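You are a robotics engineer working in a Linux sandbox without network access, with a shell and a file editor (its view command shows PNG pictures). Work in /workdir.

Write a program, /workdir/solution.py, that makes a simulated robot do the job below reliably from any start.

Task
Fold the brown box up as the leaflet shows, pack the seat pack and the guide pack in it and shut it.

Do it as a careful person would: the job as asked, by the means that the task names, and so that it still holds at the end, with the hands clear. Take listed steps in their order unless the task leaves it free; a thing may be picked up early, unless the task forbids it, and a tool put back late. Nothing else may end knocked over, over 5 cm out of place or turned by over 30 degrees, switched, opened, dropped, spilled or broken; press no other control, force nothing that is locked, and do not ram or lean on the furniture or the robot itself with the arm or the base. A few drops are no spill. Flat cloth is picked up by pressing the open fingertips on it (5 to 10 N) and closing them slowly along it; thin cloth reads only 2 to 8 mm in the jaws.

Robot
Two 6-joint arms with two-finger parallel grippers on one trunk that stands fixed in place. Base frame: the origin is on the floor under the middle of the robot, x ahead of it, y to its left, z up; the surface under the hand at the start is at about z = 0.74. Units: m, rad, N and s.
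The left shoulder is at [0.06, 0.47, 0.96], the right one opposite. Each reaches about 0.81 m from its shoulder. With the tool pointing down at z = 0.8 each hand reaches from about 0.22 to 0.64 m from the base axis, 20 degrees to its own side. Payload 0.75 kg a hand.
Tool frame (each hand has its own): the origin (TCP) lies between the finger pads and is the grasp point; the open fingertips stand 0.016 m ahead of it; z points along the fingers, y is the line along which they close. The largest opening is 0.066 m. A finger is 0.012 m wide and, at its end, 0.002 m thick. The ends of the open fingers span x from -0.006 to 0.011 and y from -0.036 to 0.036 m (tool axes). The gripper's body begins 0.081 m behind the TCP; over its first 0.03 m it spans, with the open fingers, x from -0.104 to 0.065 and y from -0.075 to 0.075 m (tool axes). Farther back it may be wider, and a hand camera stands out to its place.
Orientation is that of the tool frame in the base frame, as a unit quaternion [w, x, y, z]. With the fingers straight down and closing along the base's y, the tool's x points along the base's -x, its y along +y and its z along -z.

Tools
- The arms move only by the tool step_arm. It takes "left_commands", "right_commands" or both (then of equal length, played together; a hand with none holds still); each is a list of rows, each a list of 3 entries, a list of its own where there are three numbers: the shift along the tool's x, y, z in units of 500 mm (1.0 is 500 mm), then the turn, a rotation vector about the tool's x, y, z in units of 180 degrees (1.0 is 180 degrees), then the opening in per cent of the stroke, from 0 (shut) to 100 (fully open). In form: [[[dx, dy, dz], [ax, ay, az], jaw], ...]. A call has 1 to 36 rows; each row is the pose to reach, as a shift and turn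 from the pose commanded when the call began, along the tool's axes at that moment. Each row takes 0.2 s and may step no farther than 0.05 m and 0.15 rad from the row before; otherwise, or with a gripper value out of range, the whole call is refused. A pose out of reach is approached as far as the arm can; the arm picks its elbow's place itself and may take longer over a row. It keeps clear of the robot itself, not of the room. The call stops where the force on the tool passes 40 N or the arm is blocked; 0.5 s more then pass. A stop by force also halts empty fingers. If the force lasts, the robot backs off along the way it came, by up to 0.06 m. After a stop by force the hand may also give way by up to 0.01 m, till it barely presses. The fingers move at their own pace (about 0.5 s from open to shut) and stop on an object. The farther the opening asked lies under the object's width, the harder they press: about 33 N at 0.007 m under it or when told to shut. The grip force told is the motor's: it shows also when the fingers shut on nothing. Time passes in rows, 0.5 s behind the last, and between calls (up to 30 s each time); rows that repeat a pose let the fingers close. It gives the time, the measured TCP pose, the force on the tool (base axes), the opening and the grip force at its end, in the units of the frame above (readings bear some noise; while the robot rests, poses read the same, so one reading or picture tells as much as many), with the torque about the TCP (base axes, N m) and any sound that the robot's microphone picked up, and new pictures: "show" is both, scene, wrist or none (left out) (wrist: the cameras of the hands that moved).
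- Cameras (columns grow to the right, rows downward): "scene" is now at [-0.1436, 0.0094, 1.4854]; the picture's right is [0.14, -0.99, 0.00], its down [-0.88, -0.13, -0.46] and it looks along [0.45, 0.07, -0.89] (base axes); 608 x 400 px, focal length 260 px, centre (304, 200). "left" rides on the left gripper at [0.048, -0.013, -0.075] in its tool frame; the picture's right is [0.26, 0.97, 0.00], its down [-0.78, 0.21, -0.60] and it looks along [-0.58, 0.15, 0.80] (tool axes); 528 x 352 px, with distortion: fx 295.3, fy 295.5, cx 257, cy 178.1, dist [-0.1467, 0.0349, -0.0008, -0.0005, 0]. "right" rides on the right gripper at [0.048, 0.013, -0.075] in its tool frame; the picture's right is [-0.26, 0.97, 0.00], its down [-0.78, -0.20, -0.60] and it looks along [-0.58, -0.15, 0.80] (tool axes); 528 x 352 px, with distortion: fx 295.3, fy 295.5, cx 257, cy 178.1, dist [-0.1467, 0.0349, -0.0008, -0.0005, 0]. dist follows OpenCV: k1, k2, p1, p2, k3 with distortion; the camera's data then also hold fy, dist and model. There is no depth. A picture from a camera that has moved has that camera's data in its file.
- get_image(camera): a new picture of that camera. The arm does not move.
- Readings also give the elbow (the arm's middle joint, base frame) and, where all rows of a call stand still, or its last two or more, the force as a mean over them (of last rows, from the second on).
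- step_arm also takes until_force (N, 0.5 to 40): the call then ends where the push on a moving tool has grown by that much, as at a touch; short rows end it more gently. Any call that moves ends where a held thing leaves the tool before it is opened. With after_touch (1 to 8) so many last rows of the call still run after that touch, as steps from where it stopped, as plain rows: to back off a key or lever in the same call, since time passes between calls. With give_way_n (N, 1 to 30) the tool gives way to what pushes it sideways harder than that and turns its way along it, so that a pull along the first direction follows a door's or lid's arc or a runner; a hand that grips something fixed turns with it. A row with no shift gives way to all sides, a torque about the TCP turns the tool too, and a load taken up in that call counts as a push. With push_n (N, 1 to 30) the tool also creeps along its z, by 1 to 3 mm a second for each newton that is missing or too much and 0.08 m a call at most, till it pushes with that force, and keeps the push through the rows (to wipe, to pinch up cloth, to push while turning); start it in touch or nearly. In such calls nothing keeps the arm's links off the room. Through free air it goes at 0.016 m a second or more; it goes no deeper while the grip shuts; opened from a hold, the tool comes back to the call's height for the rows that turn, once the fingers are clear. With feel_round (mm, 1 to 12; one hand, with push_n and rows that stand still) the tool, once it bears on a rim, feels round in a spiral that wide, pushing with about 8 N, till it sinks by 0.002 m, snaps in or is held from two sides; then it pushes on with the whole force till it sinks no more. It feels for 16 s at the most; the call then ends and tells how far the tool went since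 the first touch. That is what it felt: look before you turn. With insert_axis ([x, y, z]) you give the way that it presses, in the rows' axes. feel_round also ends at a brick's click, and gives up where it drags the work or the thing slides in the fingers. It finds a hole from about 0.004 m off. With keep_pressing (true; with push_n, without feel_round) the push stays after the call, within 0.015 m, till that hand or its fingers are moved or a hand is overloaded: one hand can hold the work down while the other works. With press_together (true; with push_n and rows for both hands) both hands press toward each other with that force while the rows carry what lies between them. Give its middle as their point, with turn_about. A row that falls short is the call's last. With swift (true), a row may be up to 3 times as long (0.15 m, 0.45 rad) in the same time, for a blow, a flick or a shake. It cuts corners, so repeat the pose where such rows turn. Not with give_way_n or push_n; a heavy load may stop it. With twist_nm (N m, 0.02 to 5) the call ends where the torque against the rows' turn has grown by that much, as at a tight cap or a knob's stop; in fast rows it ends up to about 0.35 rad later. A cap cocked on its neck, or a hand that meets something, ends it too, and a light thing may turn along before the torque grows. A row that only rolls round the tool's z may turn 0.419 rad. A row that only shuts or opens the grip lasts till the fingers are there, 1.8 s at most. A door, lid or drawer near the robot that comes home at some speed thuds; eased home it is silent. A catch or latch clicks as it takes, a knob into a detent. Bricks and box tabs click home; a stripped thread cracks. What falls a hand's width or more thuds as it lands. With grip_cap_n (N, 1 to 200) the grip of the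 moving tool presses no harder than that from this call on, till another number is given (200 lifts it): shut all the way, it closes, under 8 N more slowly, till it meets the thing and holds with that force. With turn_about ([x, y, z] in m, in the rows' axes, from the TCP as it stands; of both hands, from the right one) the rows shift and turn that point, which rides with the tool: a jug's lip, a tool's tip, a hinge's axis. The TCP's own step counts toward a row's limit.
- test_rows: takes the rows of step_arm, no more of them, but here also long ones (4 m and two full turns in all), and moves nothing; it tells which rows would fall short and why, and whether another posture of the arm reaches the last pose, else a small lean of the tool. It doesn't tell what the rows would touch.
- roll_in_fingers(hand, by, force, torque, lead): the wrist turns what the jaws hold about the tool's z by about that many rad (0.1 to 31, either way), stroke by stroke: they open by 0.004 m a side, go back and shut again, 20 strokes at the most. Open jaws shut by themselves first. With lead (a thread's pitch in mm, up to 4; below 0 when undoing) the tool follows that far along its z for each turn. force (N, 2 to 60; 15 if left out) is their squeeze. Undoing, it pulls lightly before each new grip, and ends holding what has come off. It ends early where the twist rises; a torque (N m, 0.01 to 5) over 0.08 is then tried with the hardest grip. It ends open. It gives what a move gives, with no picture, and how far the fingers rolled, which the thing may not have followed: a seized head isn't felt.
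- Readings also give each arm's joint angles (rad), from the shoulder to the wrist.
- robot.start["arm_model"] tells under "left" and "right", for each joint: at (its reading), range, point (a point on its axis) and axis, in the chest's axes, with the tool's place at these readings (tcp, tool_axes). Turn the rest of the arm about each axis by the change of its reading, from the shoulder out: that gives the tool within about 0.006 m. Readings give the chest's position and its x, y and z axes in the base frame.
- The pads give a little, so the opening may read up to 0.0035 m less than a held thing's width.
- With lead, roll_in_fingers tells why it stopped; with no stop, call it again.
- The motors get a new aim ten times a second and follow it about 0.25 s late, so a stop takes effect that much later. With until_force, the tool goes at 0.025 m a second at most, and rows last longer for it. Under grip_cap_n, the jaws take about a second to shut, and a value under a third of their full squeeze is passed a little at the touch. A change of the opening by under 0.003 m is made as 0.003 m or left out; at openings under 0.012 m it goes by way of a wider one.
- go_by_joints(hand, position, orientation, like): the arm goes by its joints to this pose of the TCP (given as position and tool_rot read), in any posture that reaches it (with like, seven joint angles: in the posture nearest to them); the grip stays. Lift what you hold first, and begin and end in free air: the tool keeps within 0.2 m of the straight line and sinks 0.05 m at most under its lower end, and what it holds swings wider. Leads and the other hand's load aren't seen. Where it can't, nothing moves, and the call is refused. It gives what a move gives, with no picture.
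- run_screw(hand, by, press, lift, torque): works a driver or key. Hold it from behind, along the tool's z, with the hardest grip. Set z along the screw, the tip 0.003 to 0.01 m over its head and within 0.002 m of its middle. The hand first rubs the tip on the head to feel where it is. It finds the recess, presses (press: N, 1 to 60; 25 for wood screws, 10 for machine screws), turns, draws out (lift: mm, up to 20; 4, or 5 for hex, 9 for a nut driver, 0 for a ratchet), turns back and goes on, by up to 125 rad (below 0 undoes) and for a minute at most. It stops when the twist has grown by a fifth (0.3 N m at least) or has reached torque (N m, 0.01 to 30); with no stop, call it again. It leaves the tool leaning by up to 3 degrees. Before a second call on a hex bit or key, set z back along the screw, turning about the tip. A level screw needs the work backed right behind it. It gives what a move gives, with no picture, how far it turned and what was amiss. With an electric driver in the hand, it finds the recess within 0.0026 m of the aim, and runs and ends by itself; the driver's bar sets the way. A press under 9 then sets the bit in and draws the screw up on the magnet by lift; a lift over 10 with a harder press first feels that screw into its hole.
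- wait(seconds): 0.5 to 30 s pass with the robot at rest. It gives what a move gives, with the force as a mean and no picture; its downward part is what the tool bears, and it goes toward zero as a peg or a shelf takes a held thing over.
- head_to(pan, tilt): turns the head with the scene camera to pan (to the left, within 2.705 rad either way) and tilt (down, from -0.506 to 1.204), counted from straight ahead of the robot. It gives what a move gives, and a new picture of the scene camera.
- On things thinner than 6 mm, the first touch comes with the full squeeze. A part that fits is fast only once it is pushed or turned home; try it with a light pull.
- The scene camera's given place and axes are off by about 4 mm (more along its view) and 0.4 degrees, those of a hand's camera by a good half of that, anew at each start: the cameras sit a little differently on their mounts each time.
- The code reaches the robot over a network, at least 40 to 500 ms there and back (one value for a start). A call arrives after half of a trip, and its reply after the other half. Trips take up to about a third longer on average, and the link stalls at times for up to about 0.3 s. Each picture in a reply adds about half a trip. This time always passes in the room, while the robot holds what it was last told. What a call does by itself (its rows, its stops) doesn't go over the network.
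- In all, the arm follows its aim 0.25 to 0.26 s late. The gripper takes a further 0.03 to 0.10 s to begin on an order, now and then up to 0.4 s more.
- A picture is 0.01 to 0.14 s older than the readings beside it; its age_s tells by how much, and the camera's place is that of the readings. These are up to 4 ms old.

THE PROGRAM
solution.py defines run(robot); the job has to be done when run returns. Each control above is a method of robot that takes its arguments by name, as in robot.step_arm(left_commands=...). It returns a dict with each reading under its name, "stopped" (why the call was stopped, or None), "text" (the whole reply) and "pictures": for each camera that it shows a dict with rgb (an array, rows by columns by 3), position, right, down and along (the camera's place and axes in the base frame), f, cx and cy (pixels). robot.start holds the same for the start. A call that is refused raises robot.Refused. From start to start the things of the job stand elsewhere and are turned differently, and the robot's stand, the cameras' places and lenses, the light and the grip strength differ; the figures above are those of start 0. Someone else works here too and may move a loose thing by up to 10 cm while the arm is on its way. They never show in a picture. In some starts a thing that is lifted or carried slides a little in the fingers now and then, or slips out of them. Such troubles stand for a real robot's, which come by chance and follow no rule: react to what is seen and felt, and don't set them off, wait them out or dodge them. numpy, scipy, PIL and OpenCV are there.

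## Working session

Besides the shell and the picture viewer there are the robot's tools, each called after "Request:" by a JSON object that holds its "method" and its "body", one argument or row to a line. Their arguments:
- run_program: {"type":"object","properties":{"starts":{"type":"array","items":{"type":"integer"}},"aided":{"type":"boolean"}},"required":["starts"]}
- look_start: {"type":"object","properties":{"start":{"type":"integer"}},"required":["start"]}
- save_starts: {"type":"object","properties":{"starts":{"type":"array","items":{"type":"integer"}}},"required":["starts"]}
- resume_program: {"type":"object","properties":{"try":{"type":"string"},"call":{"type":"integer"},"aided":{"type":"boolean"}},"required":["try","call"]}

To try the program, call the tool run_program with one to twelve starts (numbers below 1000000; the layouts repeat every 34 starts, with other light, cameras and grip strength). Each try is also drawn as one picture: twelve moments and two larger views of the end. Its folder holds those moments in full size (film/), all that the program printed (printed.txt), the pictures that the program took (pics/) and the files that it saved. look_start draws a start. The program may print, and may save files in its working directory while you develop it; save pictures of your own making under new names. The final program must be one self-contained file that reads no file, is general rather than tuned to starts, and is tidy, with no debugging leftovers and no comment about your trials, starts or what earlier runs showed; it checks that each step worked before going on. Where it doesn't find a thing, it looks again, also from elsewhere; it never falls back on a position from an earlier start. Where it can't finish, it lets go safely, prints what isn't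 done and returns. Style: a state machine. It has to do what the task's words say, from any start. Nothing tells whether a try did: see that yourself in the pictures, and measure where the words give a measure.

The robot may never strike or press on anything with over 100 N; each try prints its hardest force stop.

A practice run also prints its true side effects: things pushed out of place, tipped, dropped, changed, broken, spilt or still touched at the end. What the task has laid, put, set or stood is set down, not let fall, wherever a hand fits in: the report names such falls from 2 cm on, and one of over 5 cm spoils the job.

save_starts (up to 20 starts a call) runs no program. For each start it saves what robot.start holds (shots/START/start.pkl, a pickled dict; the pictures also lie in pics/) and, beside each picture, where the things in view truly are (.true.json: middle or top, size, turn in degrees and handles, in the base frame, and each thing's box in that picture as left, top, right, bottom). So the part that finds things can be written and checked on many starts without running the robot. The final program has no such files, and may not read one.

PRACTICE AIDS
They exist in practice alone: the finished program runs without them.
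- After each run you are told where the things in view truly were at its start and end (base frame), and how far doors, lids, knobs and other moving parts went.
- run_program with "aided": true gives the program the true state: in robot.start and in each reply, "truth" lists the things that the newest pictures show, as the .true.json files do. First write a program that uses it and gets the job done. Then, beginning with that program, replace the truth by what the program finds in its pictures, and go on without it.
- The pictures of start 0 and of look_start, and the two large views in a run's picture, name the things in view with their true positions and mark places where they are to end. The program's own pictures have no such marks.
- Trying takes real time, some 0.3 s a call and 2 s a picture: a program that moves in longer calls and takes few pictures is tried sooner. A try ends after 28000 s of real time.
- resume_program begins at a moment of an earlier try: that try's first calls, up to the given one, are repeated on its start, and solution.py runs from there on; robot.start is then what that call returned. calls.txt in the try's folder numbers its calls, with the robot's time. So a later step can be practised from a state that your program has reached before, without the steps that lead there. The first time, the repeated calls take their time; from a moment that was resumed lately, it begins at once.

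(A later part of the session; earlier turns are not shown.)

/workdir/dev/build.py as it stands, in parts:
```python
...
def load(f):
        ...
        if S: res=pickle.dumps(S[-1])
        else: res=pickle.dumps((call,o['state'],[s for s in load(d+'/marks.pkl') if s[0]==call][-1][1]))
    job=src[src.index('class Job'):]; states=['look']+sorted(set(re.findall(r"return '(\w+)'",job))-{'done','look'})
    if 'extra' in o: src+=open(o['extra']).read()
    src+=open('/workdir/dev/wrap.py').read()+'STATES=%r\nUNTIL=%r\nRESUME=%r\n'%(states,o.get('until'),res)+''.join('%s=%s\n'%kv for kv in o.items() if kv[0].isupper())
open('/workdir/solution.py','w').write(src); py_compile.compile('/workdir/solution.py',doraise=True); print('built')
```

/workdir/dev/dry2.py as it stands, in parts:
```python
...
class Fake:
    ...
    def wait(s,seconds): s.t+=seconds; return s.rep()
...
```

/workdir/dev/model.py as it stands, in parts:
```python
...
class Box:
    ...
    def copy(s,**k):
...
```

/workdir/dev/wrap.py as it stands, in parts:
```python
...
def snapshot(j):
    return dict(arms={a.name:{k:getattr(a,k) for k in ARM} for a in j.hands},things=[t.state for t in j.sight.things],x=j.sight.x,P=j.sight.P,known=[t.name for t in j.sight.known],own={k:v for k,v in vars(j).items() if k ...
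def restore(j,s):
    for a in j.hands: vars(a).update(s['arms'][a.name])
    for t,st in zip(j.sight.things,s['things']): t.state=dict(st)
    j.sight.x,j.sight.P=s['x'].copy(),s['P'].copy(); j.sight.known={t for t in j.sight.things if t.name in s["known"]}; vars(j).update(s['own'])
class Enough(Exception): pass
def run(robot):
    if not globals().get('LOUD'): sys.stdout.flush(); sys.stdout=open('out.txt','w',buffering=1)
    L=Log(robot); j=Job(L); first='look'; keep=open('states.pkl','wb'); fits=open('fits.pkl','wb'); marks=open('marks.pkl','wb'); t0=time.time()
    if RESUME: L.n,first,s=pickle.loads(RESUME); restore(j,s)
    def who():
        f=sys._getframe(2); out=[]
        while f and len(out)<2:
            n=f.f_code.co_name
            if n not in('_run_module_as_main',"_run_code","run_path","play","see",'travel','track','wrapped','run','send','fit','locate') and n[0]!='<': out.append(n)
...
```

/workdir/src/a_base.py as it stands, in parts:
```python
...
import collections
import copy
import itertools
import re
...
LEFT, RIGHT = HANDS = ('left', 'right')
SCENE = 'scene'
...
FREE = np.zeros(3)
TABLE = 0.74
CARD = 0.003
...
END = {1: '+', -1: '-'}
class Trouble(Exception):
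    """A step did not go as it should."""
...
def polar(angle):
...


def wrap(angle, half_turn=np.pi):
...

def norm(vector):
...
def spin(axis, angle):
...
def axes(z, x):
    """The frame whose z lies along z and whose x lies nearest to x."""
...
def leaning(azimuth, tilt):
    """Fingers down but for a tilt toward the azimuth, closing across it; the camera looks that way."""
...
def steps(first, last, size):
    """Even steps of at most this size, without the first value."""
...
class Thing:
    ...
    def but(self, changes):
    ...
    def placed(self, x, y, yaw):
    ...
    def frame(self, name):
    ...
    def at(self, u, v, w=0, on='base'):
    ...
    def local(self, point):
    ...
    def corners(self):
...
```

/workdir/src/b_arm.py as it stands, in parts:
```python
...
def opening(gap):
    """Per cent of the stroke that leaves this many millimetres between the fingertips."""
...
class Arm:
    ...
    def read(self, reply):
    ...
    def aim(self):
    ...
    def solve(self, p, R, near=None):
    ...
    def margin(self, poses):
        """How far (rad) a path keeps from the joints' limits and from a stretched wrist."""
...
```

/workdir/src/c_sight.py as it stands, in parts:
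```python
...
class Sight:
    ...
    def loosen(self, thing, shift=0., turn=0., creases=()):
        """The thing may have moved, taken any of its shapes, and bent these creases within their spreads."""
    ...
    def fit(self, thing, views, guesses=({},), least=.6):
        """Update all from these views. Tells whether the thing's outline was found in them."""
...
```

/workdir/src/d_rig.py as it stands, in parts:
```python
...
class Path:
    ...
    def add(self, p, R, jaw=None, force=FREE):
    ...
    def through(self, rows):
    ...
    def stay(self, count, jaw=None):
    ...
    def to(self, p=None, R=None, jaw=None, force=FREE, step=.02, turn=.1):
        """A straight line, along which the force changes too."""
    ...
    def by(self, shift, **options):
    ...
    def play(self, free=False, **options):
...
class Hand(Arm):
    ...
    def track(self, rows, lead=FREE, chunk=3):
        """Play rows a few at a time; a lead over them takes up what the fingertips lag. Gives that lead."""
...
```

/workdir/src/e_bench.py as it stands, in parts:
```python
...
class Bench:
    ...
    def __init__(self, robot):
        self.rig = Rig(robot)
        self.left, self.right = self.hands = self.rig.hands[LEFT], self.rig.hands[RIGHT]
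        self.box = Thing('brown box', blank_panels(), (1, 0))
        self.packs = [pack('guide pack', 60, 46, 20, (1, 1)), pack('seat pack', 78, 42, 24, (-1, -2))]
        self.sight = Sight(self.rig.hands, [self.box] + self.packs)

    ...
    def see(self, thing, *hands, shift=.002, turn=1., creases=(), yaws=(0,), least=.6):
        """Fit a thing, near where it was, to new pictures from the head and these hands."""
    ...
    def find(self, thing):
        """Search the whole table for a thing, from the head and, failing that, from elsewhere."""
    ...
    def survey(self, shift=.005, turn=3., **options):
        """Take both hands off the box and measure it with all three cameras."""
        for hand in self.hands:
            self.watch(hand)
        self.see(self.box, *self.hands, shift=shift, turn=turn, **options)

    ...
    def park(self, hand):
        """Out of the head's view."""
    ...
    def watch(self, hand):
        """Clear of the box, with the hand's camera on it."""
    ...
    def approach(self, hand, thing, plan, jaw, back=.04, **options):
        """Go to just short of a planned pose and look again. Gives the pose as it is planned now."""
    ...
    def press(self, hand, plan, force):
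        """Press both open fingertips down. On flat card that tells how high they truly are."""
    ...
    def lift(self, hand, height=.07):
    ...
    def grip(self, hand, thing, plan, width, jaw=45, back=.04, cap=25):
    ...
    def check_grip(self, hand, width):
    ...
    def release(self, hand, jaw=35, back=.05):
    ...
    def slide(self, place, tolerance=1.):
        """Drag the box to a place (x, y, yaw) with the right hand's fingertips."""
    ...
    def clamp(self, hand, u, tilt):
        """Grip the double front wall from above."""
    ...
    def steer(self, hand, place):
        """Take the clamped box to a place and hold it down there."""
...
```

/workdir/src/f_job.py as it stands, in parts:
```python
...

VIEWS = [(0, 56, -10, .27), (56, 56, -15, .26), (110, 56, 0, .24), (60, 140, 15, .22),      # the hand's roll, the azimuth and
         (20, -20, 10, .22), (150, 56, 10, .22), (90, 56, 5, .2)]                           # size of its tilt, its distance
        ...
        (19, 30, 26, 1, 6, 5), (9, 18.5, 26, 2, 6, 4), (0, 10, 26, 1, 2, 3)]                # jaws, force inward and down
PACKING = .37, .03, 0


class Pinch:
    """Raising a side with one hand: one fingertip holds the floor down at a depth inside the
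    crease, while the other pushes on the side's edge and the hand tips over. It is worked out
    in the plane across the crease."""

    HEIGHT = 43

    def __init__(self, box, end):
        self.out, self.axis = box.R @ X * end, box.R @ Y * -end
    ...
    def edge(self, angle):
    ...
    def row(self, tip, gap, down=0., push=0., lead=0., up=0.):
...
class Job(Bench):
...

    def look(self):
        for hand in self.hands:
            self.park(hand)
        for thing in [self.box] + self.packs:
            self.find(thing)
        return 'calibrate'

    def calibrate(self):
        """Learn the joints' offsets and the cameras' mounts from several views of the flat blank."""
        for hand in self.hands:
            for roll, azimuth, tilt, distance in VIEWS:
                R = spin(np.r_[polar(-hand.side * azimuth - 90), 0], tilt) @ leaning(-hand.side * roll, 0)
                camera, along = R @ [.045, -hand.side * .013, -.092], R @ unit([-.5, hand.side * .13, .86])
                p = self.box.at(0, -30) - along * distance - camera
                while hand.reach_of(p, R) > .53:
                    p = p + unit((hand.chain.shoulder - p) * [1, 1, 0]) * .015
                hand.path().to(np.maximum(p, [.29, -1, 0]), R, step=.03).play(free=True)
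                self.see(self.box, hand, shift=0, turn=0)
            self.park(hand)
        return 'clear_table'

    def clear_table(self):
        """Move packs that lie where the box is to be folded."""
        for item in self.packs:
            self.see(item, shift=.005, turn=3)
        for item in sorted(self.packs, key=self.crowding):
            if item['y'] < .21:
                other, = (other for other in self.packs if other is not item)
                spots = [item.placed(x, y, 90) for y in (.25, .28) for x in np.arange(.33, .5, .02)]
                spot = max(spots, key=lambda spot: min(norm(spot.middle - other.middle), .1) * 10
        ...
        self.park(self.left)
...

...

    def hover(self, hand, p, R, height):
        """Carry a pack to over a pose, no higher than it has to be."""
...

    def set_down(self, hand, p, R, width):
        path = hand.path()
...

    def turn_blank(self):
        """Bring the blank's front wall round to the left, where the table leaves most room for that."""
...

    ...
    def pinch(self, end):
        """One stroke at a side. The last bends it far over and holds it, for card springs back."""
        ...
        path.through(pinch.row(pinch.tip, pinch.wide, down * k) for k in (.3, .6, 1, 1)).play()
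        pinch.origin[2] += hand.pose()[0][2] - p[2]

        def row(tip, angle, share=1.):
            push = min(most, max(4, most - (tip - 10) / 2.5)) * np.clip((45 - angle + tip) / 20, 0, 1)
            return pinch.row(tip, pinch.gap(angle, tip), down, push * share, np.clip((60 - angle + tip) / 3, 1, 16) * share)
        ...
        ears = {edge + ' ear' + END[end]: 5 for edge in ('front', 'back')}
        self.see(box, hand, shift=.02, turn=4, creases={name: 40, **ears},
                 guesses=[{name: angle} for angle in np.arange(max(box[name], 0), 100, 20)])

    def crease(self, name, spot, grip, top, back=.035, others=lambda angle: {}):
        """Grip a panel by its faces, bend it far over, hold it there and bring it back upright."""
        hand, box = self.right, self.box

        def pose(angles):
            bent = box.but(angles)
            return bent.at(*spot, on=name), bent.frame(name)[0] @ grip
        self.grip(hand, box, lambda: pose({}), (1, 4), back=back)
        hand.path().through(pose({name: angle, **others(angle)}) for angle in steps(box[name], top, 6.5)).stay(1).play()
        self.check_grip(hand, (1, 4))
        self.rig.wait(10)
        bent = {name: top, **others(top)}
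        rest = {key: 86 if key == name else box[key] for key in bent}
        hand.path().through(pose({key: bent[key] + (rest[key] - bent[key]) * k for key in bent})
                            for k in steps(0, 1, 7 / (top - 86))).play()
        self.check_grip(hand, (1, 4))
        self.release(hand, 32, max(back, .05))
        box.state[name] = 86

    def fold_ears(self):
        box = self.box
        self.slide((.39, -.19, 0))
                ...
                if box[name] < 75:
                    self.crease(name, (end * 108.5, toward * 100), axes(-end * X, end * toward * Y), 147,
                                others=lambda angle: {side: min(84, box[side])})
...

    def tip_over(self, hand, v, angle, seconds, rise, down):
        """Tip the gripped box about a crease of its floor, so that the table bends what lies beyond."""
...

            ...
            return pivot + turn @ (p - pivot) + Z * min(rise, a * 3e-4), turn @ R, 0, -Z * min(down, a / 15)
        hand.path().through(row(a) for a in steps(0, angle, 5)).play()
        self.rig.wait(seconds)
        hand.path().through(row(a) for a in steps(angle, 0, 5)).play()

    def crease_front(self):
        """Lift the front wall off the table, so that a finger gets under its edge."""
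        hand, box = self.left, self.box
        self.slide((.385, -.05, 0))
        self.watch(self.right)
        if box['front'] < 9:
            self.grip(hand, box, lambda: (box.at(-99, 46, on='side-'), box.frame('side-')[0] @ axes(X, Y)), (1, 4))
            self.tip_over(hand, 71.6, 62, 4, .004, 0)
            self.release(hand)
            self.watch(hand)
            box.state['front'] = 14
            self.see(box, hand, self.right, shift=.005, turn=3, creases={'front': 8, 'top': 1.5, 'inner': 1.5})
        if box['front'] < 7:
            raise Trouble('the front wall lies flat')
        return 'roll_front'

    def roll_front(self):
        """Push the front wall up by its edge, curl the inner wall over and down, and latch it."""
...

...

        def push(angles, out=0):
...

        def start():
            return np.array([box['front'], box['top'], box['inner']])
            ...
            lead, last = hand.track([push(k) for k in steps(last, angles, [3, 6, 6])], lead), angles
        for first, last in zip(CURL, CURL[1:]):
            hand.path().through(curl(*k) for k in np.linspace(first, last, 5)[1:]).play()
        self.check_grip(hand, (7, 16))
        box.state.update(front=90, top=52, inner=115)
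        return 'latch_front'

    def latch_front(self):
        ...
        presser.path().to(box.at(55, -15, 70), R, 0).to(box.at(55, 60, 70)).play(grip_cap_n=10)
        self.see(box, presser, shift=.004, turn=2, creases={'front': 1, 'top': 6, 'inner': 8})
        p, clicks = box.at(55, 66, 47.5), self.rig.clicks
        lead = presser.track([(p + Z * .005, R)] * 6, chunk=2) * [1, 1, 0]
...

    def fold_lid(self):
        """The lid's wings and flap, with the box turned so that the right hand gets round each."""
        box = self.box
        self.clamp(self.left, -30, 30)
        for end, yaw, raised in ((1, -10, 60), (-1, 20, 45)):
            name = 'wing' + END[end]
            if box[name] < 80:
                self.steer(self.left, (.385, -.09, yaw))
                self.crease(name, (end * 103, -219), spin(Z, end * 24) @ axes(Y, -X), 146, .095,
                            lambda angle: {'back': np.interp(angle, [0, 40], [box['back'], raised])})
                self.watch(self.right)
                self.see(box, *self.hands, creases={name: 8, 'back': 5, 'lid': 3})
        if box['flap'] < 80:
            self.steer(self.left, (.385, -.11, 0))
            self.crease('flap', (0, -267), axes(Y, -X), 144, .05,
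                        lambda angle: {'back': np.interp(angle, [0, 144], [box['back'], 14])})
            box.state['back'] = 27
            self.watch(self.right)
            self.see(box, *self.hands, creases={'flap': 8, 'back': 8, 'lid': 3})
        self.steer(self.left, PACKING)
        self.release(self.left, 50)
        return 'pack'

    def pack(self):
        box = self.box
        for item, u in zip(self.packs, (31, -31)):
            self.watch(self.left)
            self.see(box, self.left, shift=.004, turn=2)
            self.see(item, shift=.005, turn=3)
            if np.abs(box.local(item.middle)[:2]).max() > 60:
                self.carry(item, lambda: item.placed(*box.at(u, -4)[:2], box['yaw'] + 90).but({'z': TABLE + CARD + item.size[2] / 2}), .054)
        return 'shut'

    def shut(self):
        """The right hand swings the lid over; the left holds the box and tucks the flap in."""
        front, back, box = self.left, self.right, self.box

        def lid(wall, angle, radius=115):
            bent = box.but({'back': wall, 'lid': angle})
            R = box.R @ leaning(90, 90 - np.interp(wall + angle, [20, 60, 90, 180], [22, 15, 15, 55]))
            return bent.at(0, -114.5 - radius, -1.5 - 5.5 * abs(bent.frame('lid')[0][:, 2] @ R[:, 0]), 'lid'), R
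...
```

```bash
cd /workdir; python3 - <<'E'
F='/workdir/src/f_job.py'; s=open(F).read()
def sub(a,b):
    global s
    assert s.count(a)==1,(s.count(a),a); s=s.replace(a,b)
def between(a,b,new):
    global s
    i=s.index(a); j=s.index(b,i) if b else len(s); s=s[:i]+new+s[j:]
between("VIEWS = [","class Pinch",'''# Views of the blank: the hand's roll, the azimuth and size of its tilt, the camera's distance.
VIEWS = [(0, 56, -10, .27), (56, 56, -15, .26), (110, 56, 0, .24), (60, 140, 15, .22),
         (20, -20, 10, .22), (150, 56, 10, .22), (90, 56, 5, .2)]
# Curling the inner wall over: lean, gap, height and lead of the jaws, force inward and down.
CURL = [(40, 46, 37, 0, 4, 4), (40, 48, 25, 0, 6, 5), (30, 39, 25, 0, 6, 5),
        (19, 30, 26, 1, 6, 5), (9, 18.5, 26, 2, 6, 4), (0, 10, 26, 1, 2, 3)]
ROLL = 'front', 'top', 'inner'
LATCHED = dict(zip(ROLL, (90, 76, 104)))
SPRUNG = [dict(zip(ROLL, angles)) for angles in ((25, 0, 0), (45, 4, 4), (52, 28, 8), (52, 35, 40), (52, 43, 70))]
PACKING = .37, .03, 0
ON_CARD = 1, 4                                             # widths that the jaws read on one thickness
STEPS = {'look': 'finding the things', 'raise_sides': 'raising the sides', 'fold_ears': 'folding the ears in',
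         'latch_front': 'latching the front wall', 'crease_back': 'raising the back wall',
         'fold_lid': "folding the lid's wings and flap", 'pack': 'packing the packs', 'shut': 'shutting the lid'}


''')
between("    def look(self):","    def calibrate",'''    def look(self):
        for hand in self.hands:
            self.park(hand)
        for thing in [self.box] + self.packs:
            if thing not in self.sight.known:
                self.find(thing)
        return self.pending

''')
sub("shift=0, turn=0)","shift=0, turn=0, least=.75)")
between("        for item in sorted(self.packs, key=self.crowding):","    def hover",'''        for item, other in sorted(itertools.permutations(self.packs), key=lambda pair: self.crowding(*pair)):
            if item['y'] < .21 or self.crowding(item, other) > -.06:
                spots = [item.placed(x, y, 90) for y in (.25, .28) for x in np.arange(.33, .5, .02)]
                spot = max(spots, key=lambda spot: min(norm(spot.middle - other.middle), .1) * 10
                           - norm(spot.middle - item.middle))
                self.carry(item, lambda: spot, .03)
                self.see(item, self.left, shift=.004, turn=4)
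        self.park(self.left)
        return 'turn_blank'

    @staticmethod
    def crowding(item, other):
        """How near the other pack comes to the fingers that grip this one."""
        return -min(norm(item.at(0, side * 33) - other.middle) for side in (1, -1))

    def carry(self, item, goal, height):
        """Pick a pack up and set it down where goal() has it, at this height over the table."""
        hand, width = self.left, item.size[1] * 1e3
        widths = width - 5, width + 3

        def take(azimuth, tilt, roll, _):
            return item.middle + Z * (.007 - item.size[2] / 2), item.R @ leaning(azimuth, tilt) @ spin(X, roll)

        def put(azimuth, tilt, _, flip):
            place = goal()
            return place.middle + Z * (.007 - item.size[2] / 2), place.R @ leaning(azimuth + flip, tilt)

        def ease(way):
            twist = hand.solve(*take(*way))[0][5] - hand.solve(*put(*way))[0][5]
            return (min(hand.margin([take(*way)]), hand.margin([put(*way)]), .3)
                    - abs(way[1]) / 500 - abs(way[2]) / 100 - abs(twist) / 100)
        way = max(itertools.product((0, 180), (0, 12, -12, 24, -24, 36, -36), (0, 9, -9), (0, 180)), key=ease)
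        self.grip(hand, item, lambda: take(*way), widths, jaw=opening(width + 18), back=.06, cap=15)
        self.sight.known.discard(item)
        try:
            self.hover(hand, *put(*way), height)
            self.check_grip(hand, widths)
            self.see(self.box, hand)
            self.set_down(hand, *put(*way), widths)
        except Trouble:
            if widths[0] < hand.width < widths[1]:
                self.hover(hand, *take(*way), height)
                self.set_down(hand, *take(*way), widths)
            raise
        item.state = goal().state
        self.sight.known.add(item)

''')
between("    def set_down","    def turn_blank",'''    def set_down(self, hand, p, R, widths):
        path = hand.path()
        path.to(np.r_[p[:2], path.p[2]], R).to(p, step=.006).to(force=-Z * 3).stay(2).play(laden=True)
        self.check_grip(hand, widths)
        hand.path().to().stay(3, opening(widths[1] + 6)).by(Z * .075, step=.012).play()

''')
sub('''        pinch.origin[2] += hand.pose()[0][2] - p[2]
''','''        pinch.origin[2] += hand.pose()[0][2] - p[2]
        down += np.clip(19 - hand.load[2], 0, 7)
        box.shapes = [{name: angle} for angle in np.arange(max(box[name], 0), 100, 20)]
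''')
sub('''        self.see(box, hand, shift=.02, turn=4, creases={name: 40, **ears},
                 guesses=[{name: angle} for angle in np.arange(max(box[name], 0), 100, 20)])
''','''        self.see(box, hand, shift=.02, turn=4, creases=ears)
''')
between("    def crease(self","    def fold_ears",'''    def crease(self, name, spot, grip, top, back=.035, others=lambda angle: {}):
        """Grip a panel by its faces, bend it far over, hold it there and bring it to where it will stay."""
        hand, box, rest = self.right, self.box, .59 * top

        def pose(angles):
            bent = box.but(angles)
            return bent.at(*spot, on=name), bent.frame(name)[0] @ grip
        self.grip(hand, box, lambda: pose({}), ON_CARD, back=back)
        box.shapes = [{name: angle} for angle in np.linspace(box[name], rest, 4)]
        hand.path().through(pose({name: angle, **others(angle)}) for angle in steps(box[name], top, 6.5)).stay(1).play()
        self.check_grip(hand, ON_CARD)
        self.rig.wait(10)
        bent = {name: top, **others(top)}
        end = box.but({name: rest})
        hand.path().through(pose({key: bent[key] + (end[key] - bent[key]) * k for key in bent})
                            for k in steps(0, 1, 7 / (top - rest))).play()
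        self.check_grip(hand, ON_CARD)
        self.release(hand, 32, max(back, .05))
        box.state[name], box.shapes = rest, [{}]

''')
sub("end * toward * Y), 147,","end * toward * Y), 146,")
sub('''        hand.path().through(row(a) for a in steps(0, angle, 5)).play()
        self.rig.wait(seconds)
        hand.path().through(row(a) for a in steps(angle, 0, 5)).play()
''','''        hand.path().through(row(a) for a in steps(0, angle, 5)).play(laden=True)
        self.rig.wait(seconds)
        hand.path().through(row(a) for a in steps(angle, 0, 5)).play(laden=True)
''')
between("    def crease_front","    def roll_front",'''    def crease_front(self):
        """Lift the front wall off the table, so that a finger gets under its edge."""
        hand, box = self.left, self.box
        self.slide((.385, -.05, 0))
        self.watch(self.right)
        if box['front'] < 9:
            self.grip(hand, box, lambda: (box.at(-99, 46, on='side-'), box.frame('side-')[0] @ axes(X, Y)), ON_CARD)
            box.shapes = [{'front': angle} for angle in (0, 13, 26)]
            self.tip_over(hand, 71.6, 62, 4, .004, 0)
            self.release(hand)
            self.survey(creases={'top': 1.5, 'inner': 1.5})
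        if box['front'] < 7:
            raise Trouble('the front wall lies flat')
        return 'roll_front'

''')
between("        def start():","        for first, last in zip(CURL",'''        def upright(angle):
            return row(36 * polar(angle) + 1.5 * polar(angle - 90) - polar(-40) * 30, 40, 0, 60,
                       polar(angle + 90) * np.interp(angle, [50, 90], [0, 4]))

        def start():
            return np.array([box[name] for name in ROLL])
        curled = box['top'] + box['inner'] > 55
        first = (lambda: upright(min(box['front'], 70) - 12)) if curled else (lambda: push(start(), 14))
        path, _ = self.approach(hand, box, lambda: first()[:2], first()[2], .06 if curled else .04, grip_cap_n=200)
        path.to(*first()[:3], step=.01)
        box.shapes = SPRUNG + [LATCHED]
        if curled:
            path.through(upright(angle) for angle in steps(min(box['front'], 70) - 12, 90, 4)).play()
        else:
            path.through(push(start(), out) for out in (10, 6, 3, 0)).play()
            lead, last = FREE, start()
            for angles in np.maximum([(52, 9, 7), (76, 8, 7), (89, 12, 9), (90, 38, 12)], start()):
                lead, last = hand.track([push(k) for k in steps(last, angles, [3, 6, 6])], lead), angles
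''')
sub('''        box.state.update(front=90, top=52, inner=115)
''','''        box.state.update(front=90, top=56, inner=118)
''')
sub('''        self.see(box, presser, shift=.004, turn=2, creases={'front': 1, 'top': 6, 'inner': 8})
''','''        box.shapes = [{}]
        try:
            self.see(box, presser, shift=.004, turn=2, creases={'front': 1, 'top': 6, 'inner': 8})
        finally:
            box.shapes = SPRUNG[2:] + [LATCHED]
''')
between("        for hand in self.hands:\n            self.watch(hand)\n        self.see(box, *self.hands, shift=.005, turn=3, creases={'front': 30","    def fold_lid",'''        self.survey()
        if box['front'] < 80 or not self.rig.clicks:
            raise Trouble('the front wall has not latched')
        box.state.update(LATCHED)
        self.sight.loosen(box, creases=dict.fromkeys(ROLL, 1))
        return 'crease_back'

    def crease_back(self):
        hand, box = self.right, self.box
        if box['back'] < 25:
            self.clamp(hand, 0, 12)
            self.steer(hand, (.385, -.11, 0))
            box.shapes = [{'back': angle} for angle in (0, 20, 40)]
            self.tip_over(hand, -71.6, 88, 10, 0, 3)
            self.release(hand, 50)
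            self.survey(creases={'lid': 4})
        if box['back'] < 20:
            raise Trouble('the back wall lies flat')
        return 'fold_lid'

''')
between("    def fold_lid","def run(robot)",'''    def fold_lid(self):
        """The lid's wings and flap, with the box turned so that the right hand gets round each.
        The flap is bent less: by springing back against the front wall it keeps the lid shut."""
        box = self.box
        self.clamp(self.left, -30, 30)
        for end, yaw, raised in ((1, -10, 60), (-1, 20, 45)):
            name = 'wing' + END[end]
            if box[name] < 80:
                self.steer(self.left, (.385, -.09, yaw))
                self.crease(name, (end * 103, -219), spin(Z, end * 24) @ axes(Y, -X), 146, .095,
                            lambda angle: {'back': np.interp(angle, [0, 40], [box['back'], raised])})
                self.check_crease(name, 76)
        if box['flap'] < 68:
            self.steer(self.left, (.385, -.11, 0))
            self.crease('flap', (0, -267), axes(Y, -X), 134, .05,
                        lambda angle: {'back': np.interp(angle, [0, 144], [box['back'], 14])})
            box.state['back'] = 28
            self.check_crease('flap', 68)
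        self.steer(self.left, PACKING)
        self.release(self.left, 50)
        return 'pack'

    def check_crease(self, name, least):
        self.watch(self.right)
        self.see(self.box, *self.hands, creases={name: 8, 'back': 7, 'lid': 3})
        if self.box[name] < least:
            raise Trouble('the %s has sprung back' % name)

    def pack(self):
        box = self.box
        for item, u in zip(self.packs, (-31, 31)):
            def goal():
                return item.placed(*box.at(u, -4)[:2], box['yaw'] + 90).but({'z': TABLE + CARD + item.size[2] / 2})
            if not self.packed(item, u):
                self.watch(self.left)
                self.see(box, self.left, shift=.004, turn=2)
                self.see(item, shift=.005, turn=3)
                self.carry(item, goal, .054)
                self.sight.loosen(item, .004, 4)
                self.sight.fit(item, [self.rig.look(camera) for camera in (SCENE, LEFT)])
            if not self.packed(item, u):
                raise Trouble('the %s does not lie in its place' % item.name)
        return 'shut'

    def packed(self, item, u):
        """Whether a pack lies in its half of the box, clear of where the wings and the flap go."""
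        across, along, _ = (self.box.local(item.corners()) * [np.sign(u), 1, 1]).T
        return -3 < across.min() and across.max() < 70 and -65 < along.min() and along.max() < 50

    def on_lid(self, wall, angle, radius=115):
        """The pose of fingertips that push on the lid."""
        bent = self.box.but({'back': wall, 'lid': angle})
        R = bent.R @ leaning(90, 90 - np.interp(wall + angle, [20, 60, 90, 180], [22, 15, 15, 55]))
        return bent.at(0, -114.5 - radius, -1.5 - 5.5 * abs(bent.frame('lid')[0][:, 2] @ R[:, 0]), 'lid'), R

    def shut(self):
        """Press the lid home and keep it there until its creases have given."""
        hand, box = self.right, self.box
        if box['back'] + box['lid'] < 160:
            self.tuck()
        else:
            self.approach(hand, box, lambda: self.on_lid(90, 78), 100)[0].to(*self.on_lid(90, 78)).play()
        box.shapes = [dict(back=wall, lid=angle) for wall, angle in ((87, 94), (86, 88), (85, 74), (52, 55))]
        hand.path().through(self.on_lid(90, angle) for angle in steps(78, 93, 1.5)).to(force=-Z * 4).stay(2).play()
        if self.left.pose()[0][2] < TABLE + .05:
            self.left.path().by(box.R @ Y * .02, step=.005).back(.05).play()
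        self.rig.wait(30)
        self.rig.wait(30)
        hand.path().to(*hand.pose()).by(Z * .012, step=.002).by(Z * .06, step=.01).play()
        self.rig.wait(5)
        self.survey(creases={'flap': 5})
        if box['back'] + box['lid'] < 177.5:
            raise Trouble('the lid is not shut')
        return 'done'

    def tuck(self):
        """The right hand swings the lid over; the left holds the box and then pushes the flap in."""
        front, back, box = self.left, self.right, self.box
        self.press(front, lambda: (box.at(0, 64.6, 51), box.R @ leaning(90, -45)), 12)
        height, wall, angle = box.local(front.pose()[0])[2] + 3.5, box['back'], np.clip(box['lid'], 0, 60)
        path, p = self.approach(back, box, lambda: self.on_lid(wall - 5, angle, 125), 100)
        box.shapes = [dict(back=wall, lid=angle), dict(back=52, lid=max(angle, 25)), dict(back=52, lid=max(angle, 45))]
        path.to(p).through(self.on_lid(k, angle, np.interp(k, [wall, wall + 30], [125, 115])) for k in steps(wall, 90, 4.5))
        path.through(self.on_lid(90, k) for k in steps(angle, 62, 3)).play()
        if norm(back.pose()[0] - path.p) > .012:
            back.path().through(self.on_lid(90, k) for k in steps(50, angle, 6)).play()
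            raise Trouble('the wings do not go in')
        front.path().to(*front.pose()).to(box.at(0, 82, height), step=.005).play()
        lead = back.track([self.on_lid(90, k) for k in (64, 66, 68, 70, 71, 72)], chunk=2)
        front.track([(box.at(0, v, height), front.aim()[1]) for v in (76, 71, 66, 63, 61, 61)], chunk=2)
        back.track([self.on_lid(90, k) for k in (73.5, 75, 76.5, 78)], lead, chunk=4)
        front.path().to(box.at(0, 82, height), step=.008).to(box.at(0, 82, 30)).to(box.at(0, 78, 30)).play()

    def recover(self):
        """Let go and take stock. The failed state then starts afresh from what is seen."""
        self.let_go()
        if self.pending != 'calibrate':
            with contextlib.suppress(Trouble):
                self.survey(shift=.02, turn=5)
        else:
            self.sight.known.discard(self.box)
        if self.pending in ('roll_front', 'latch_front') or self.pending in AFTER_LATCH and self.box['front'] < 70:
            self.pending = 'crease_front'
        return 'look'

    def let_go(self):
        for hand in self.hands:
            if hand.pose()[0][2] < .92:
                with contextlib.suppress(Trouble):
                    self.release(hand, max(hand.jaw, 50))
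                with contextlib.suppress(Trouble):
                    self.lift(hand, max(.92 - hand.pose()[0][2], .02))

    def run(self, state='look'):
        self.pending, failures, done = 'calibrate', collections.Counter(), set()
        while state != 'done':
            if state not in ('look', 'recover'):
                self.pending = state
            try:
                last, state = state, getattr(self, state)()
                done.add(last)
            except Trouble as trouble:
                print('%s: %s' % (state, trouble))
                failures[state] += 1
                if failures[state] > 4:
                    self.let_go()
                    print('Not done: %s.' % ', '.join(text for name, text in STEPS.items() if name not in done))
                    return
                state = 'recover'


''')
sub("PACKING = .37","AFTER_LATCH = 'crease_back', 'fold_lid', 'pack'\nPACKING = .37")
open(F,'w').write(s)
p='/workdir/src/a_base.py'; s=open(p).read(); sub("import copy\n","import contextlib\nimport copy\n"); open(p,'w').write(s)
p='/workdir/src/e_bench.py'; s=open(p).read()
sub("[pack('guide pack', 60, 46, 20, (1, 1)), pack('seat pack', 78, 42, 24, (-1, -2))]","[pack('seat pack', 78, 42, 24, (-1, -2)), pack('guide pack', 60, 46, 20, (1, 1))]"); open(p,'w').write(s)
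p='/workdir/dev/wrap.py'; s=open(p).read()
sub("things=[t.state for t in j.sight.things],","things=[t.state for t in j.sight.things],shapes=[t.shapes for t in j.sight.things],clicks=j.rig.clicks,")
sub("    j.sight.x,j.sight.P=s['x'].copy(),s['P'].copy();","""    for t,st in zip(j.sight.things,s.get('shapes',[])): t.shapes=st
    j.rig.clicks=s.get('clicks',0)
    if 'shapes' not in s:
        a,b=[j.sight.index[t.name] for t in j.packs]; j.packs[0].state,j.packs[1].state=j.packs[1].state,j.packs[0].state
    j.sight.x,j.sight.P=s['x'].copy(),s['P'].copy();""")
open(p,'w').write(s)
p='/workdir/dev/build.py'; s=open(p).read()
sub("""        else: res=""","""        elif not glob.glob(d+'/marks.pkl'): res=pickle.dumps((call,o['state'],[s for s in load(d+'/fits.pkl') if s[0]==call][-1][4]))
        else: res=""")
sub("-{'done','look'})","-{'done','look'})+['calibrate','recover']")
open(p,'w').write(s)
E
cat dev/dry2.py | head -70
```

```text
"""dry2.py START [first state]: kinematic dry run of src/"""
import sys,os,pickle,traceback,glob,json
for f in sorted(glob.glob('/workdir/src/*.py')): exec(compile(open(f).read(),f,'exec'))
from scipy.optimize import nnls
np.set_printoptions(suppress=True,linewidth=200,precision=2)
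STIFFNESS=STIFFNESS*1e6
N=int(sys.argv[1]); V='-v' in sys.argv; UNTIL=[a[6:] for a in sys.argv if a.startswith('until=')]
st=pickle.load(open('/workdir/shots/%d/start.pkl'%N,'rb')); jj=json.load(open('/workdir/shots/%d/pics/000_scene.true.json'%N)); T={t['name']:t for t in (jj if isinstance(jj,list) else [v for v in jj.values() if isinstance(v,list)][0])}
PLATE=cuboid((0.0,0.187),(-.6,.6),(.775,.833))
def dist(A,B):
    D=(A[:,None]-B[None]).reshape(-1,3)*1e3; x,_=nnls(np.vstack([D.T,np.full(len(D),1e3)]),[0,0,0,1e3],maxiter=2000); return float(np.linalg.norm(D.T@x/x.sum()))
PARTS='f f f f f f rail big wrist cam'.split()
class Fake:
    class Refused(Exception): pass
    def __init__(s):
        s.start=st; s.A={h:Arm(st,h) for h in HANDS}; s.q={h:s.A[h].q for h in HANDS}; s.cmd={h:s.A[h].reading for h in HANDS}; s.w={h:66. for h in HANDS}; s.t=0; s.reset(); s.free=None; s.n=0
    def reset(s): s.gap={}; s.room={h:9 for h in HANDS}; s.q5={h:9 for h in HANDS}; s.far={h:0 for h in HANDS}
    def true(s,h): return s.q[h]+s.A[h].slack(s.q[h])[0]
    def rep(s):
        r={'stopped':None,'text':'click' if getattr(s,'state','')=='latch_front' else '','time_s':s.t}; s.n+=1
        for h in HANDS:
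            q=s.true(h); p,R=s.A[h].chain.forward(q)[:2]; x,y,z,w=Rotation.from_matrix(R).as_quat(); r.update({h+'_position':p,h+'_tool_rot':[w,x,y,z],h+'_joint angles':np.insert(q,2,0),h+'_width':s.w[h]/1e3})
        return r
    def check(s,h):
        H={}
        for k in HANDS: a=s.A[k]; a.q=s.true(k)-(0 if not J.rig.hands[k].force.any() else s.true(k)-J.rig.hands[k].goal if k!=h else 0); a.width=s.w[k]; H[k]=list(zip(PARTS,a.solids()))
        a=s.A[h]; L=a.chain.limits; s.room[h]=min(s.room[h],np.minimum(a.q-L[:,0],L[:,1]-a.q).min()); s.q5[h]=min(s.q5[h],abs(a.q[4])); s.far[h]=max(s.far[h],a.reach_of(*a.pose()))
        def note(k,d):
            if d<s.gap.get(k,(12,))[0]: s.gap[k]=(round(d),s.n)
        o=RIGHT if h==LEFT else LEFT
        for k,A in H[h]:
            if k!='f': note(h[0]+'.'+k+'/table',(A[:,2].min()-.74)*1e3)
            for n,B in [('plate',PLATE)]+[(o[0]+'.'+x,y) for x,y in H[o]]+(list(J.box.solids().items())+[(p.name,p.corners()) for p in J.packs] if s.free else []):
                if (np.maximum(A.min(0)-B.max(0),B.min(0)-A.max(0))<.012).all(): note(h[0]+'.'+k+'/'+n,dist(A,B))
    def step_arm(s,**k):
        h=LEFT if 'left_commands' in k else RIGHT; p0,R0=s.cmd[h]; rows=k[h+'_commands']; assert len(rows)<=36
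        for d,w,j in rows:
            s.cmd[h]=(p0+R0@np.array(d)*.5,R0@turned(np.array(w)*np.pi)); q,e=s.A[h].chain.inverse(*s.cmd[h],s.q[h])
            if abs(q-s.q[h]).max()>.6: s.gap['JUMP '+h]=((q-s.q[h]).round(1),s.n)
            if e>1e-3: s.gap['SHORT '+h]=(e,s.n)
            s.q[h]=q; s.w[h]=j*.66; s.check(h)
        s.t+=len(rows)*.2+.7; return s.rep()
    def go_by_joints(s,hand,position,orientation,like=None):
        w,x,y,z=orientation; s.cmd[hand]=(np.array(position),Rotation.from_quat([x,y,z,w]).as_matrix()); s.q[hand]=s.A[hand].chain.inverse(*s.cmd[hand],np.array(like)[JOINTS])[0]; s.t+=3; return s.rep()
    def wait(s,seconds): s.t+=seconds; return s.rep()
F=Fake(); J=Job(F); pics=[0]
def see(self,thing,*hands,creases=(),guesses=({},),**k):
    pics[0]+=1+len(hands); c=dict(creases)
    for n in ('side+','side-'):
        if c.get(n,0)>20: thing.state[n]=min(85,thing[n]+29)
    if c.get('front',0)>20 or c.get('lid',0)>20: thing.state.update(guesses[0])
def find(self,thing):
    t=T[thing.name]; thing.state=thing.placed(*t['centre'][:2],wrap(t['yaw']-180,180)).state; self.sight.known.add(thing)
Bench.see=see; Bench.find=find; Bench.check_grip=lambda *a:None; Rig.look=lambda *a:None; Sight.clearance=lambda *a:-np.linalg.norm(PLAN-[.44,-.46,.74],axis=2)
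_t=Hand.travel
def trav(h,*a,**k):
    F.free=True
    try: _t(h,*a,**k)
    finally: F.free=None
Hand.travel=trav
state='look'
while state!='done' and state not in UNTIL:
    F.state=state; F.reset(); t=F.t
    try: nxt=getattr(J,state)()
    except Exception: print(N,state,''.join(traceback.format_exc().splitlines(True)[-11:])); break
    bad=F.gap or min(F.room.values())<.1 or min(F.q5.values())<.15
    if V or bad: print(N,state,'%.0fs'%(F.t-t),' '.join('%s room %.2f q5 %.2f far %.3f;'%(h[0],F.room[h],F.q5[h],F.far[h]) for h in HANDS if F.far[h]),F.gap)
    state=nxt
if V: print('time %.0f calls %d pics %d'%(F.t,F.n,pics[0]))
```

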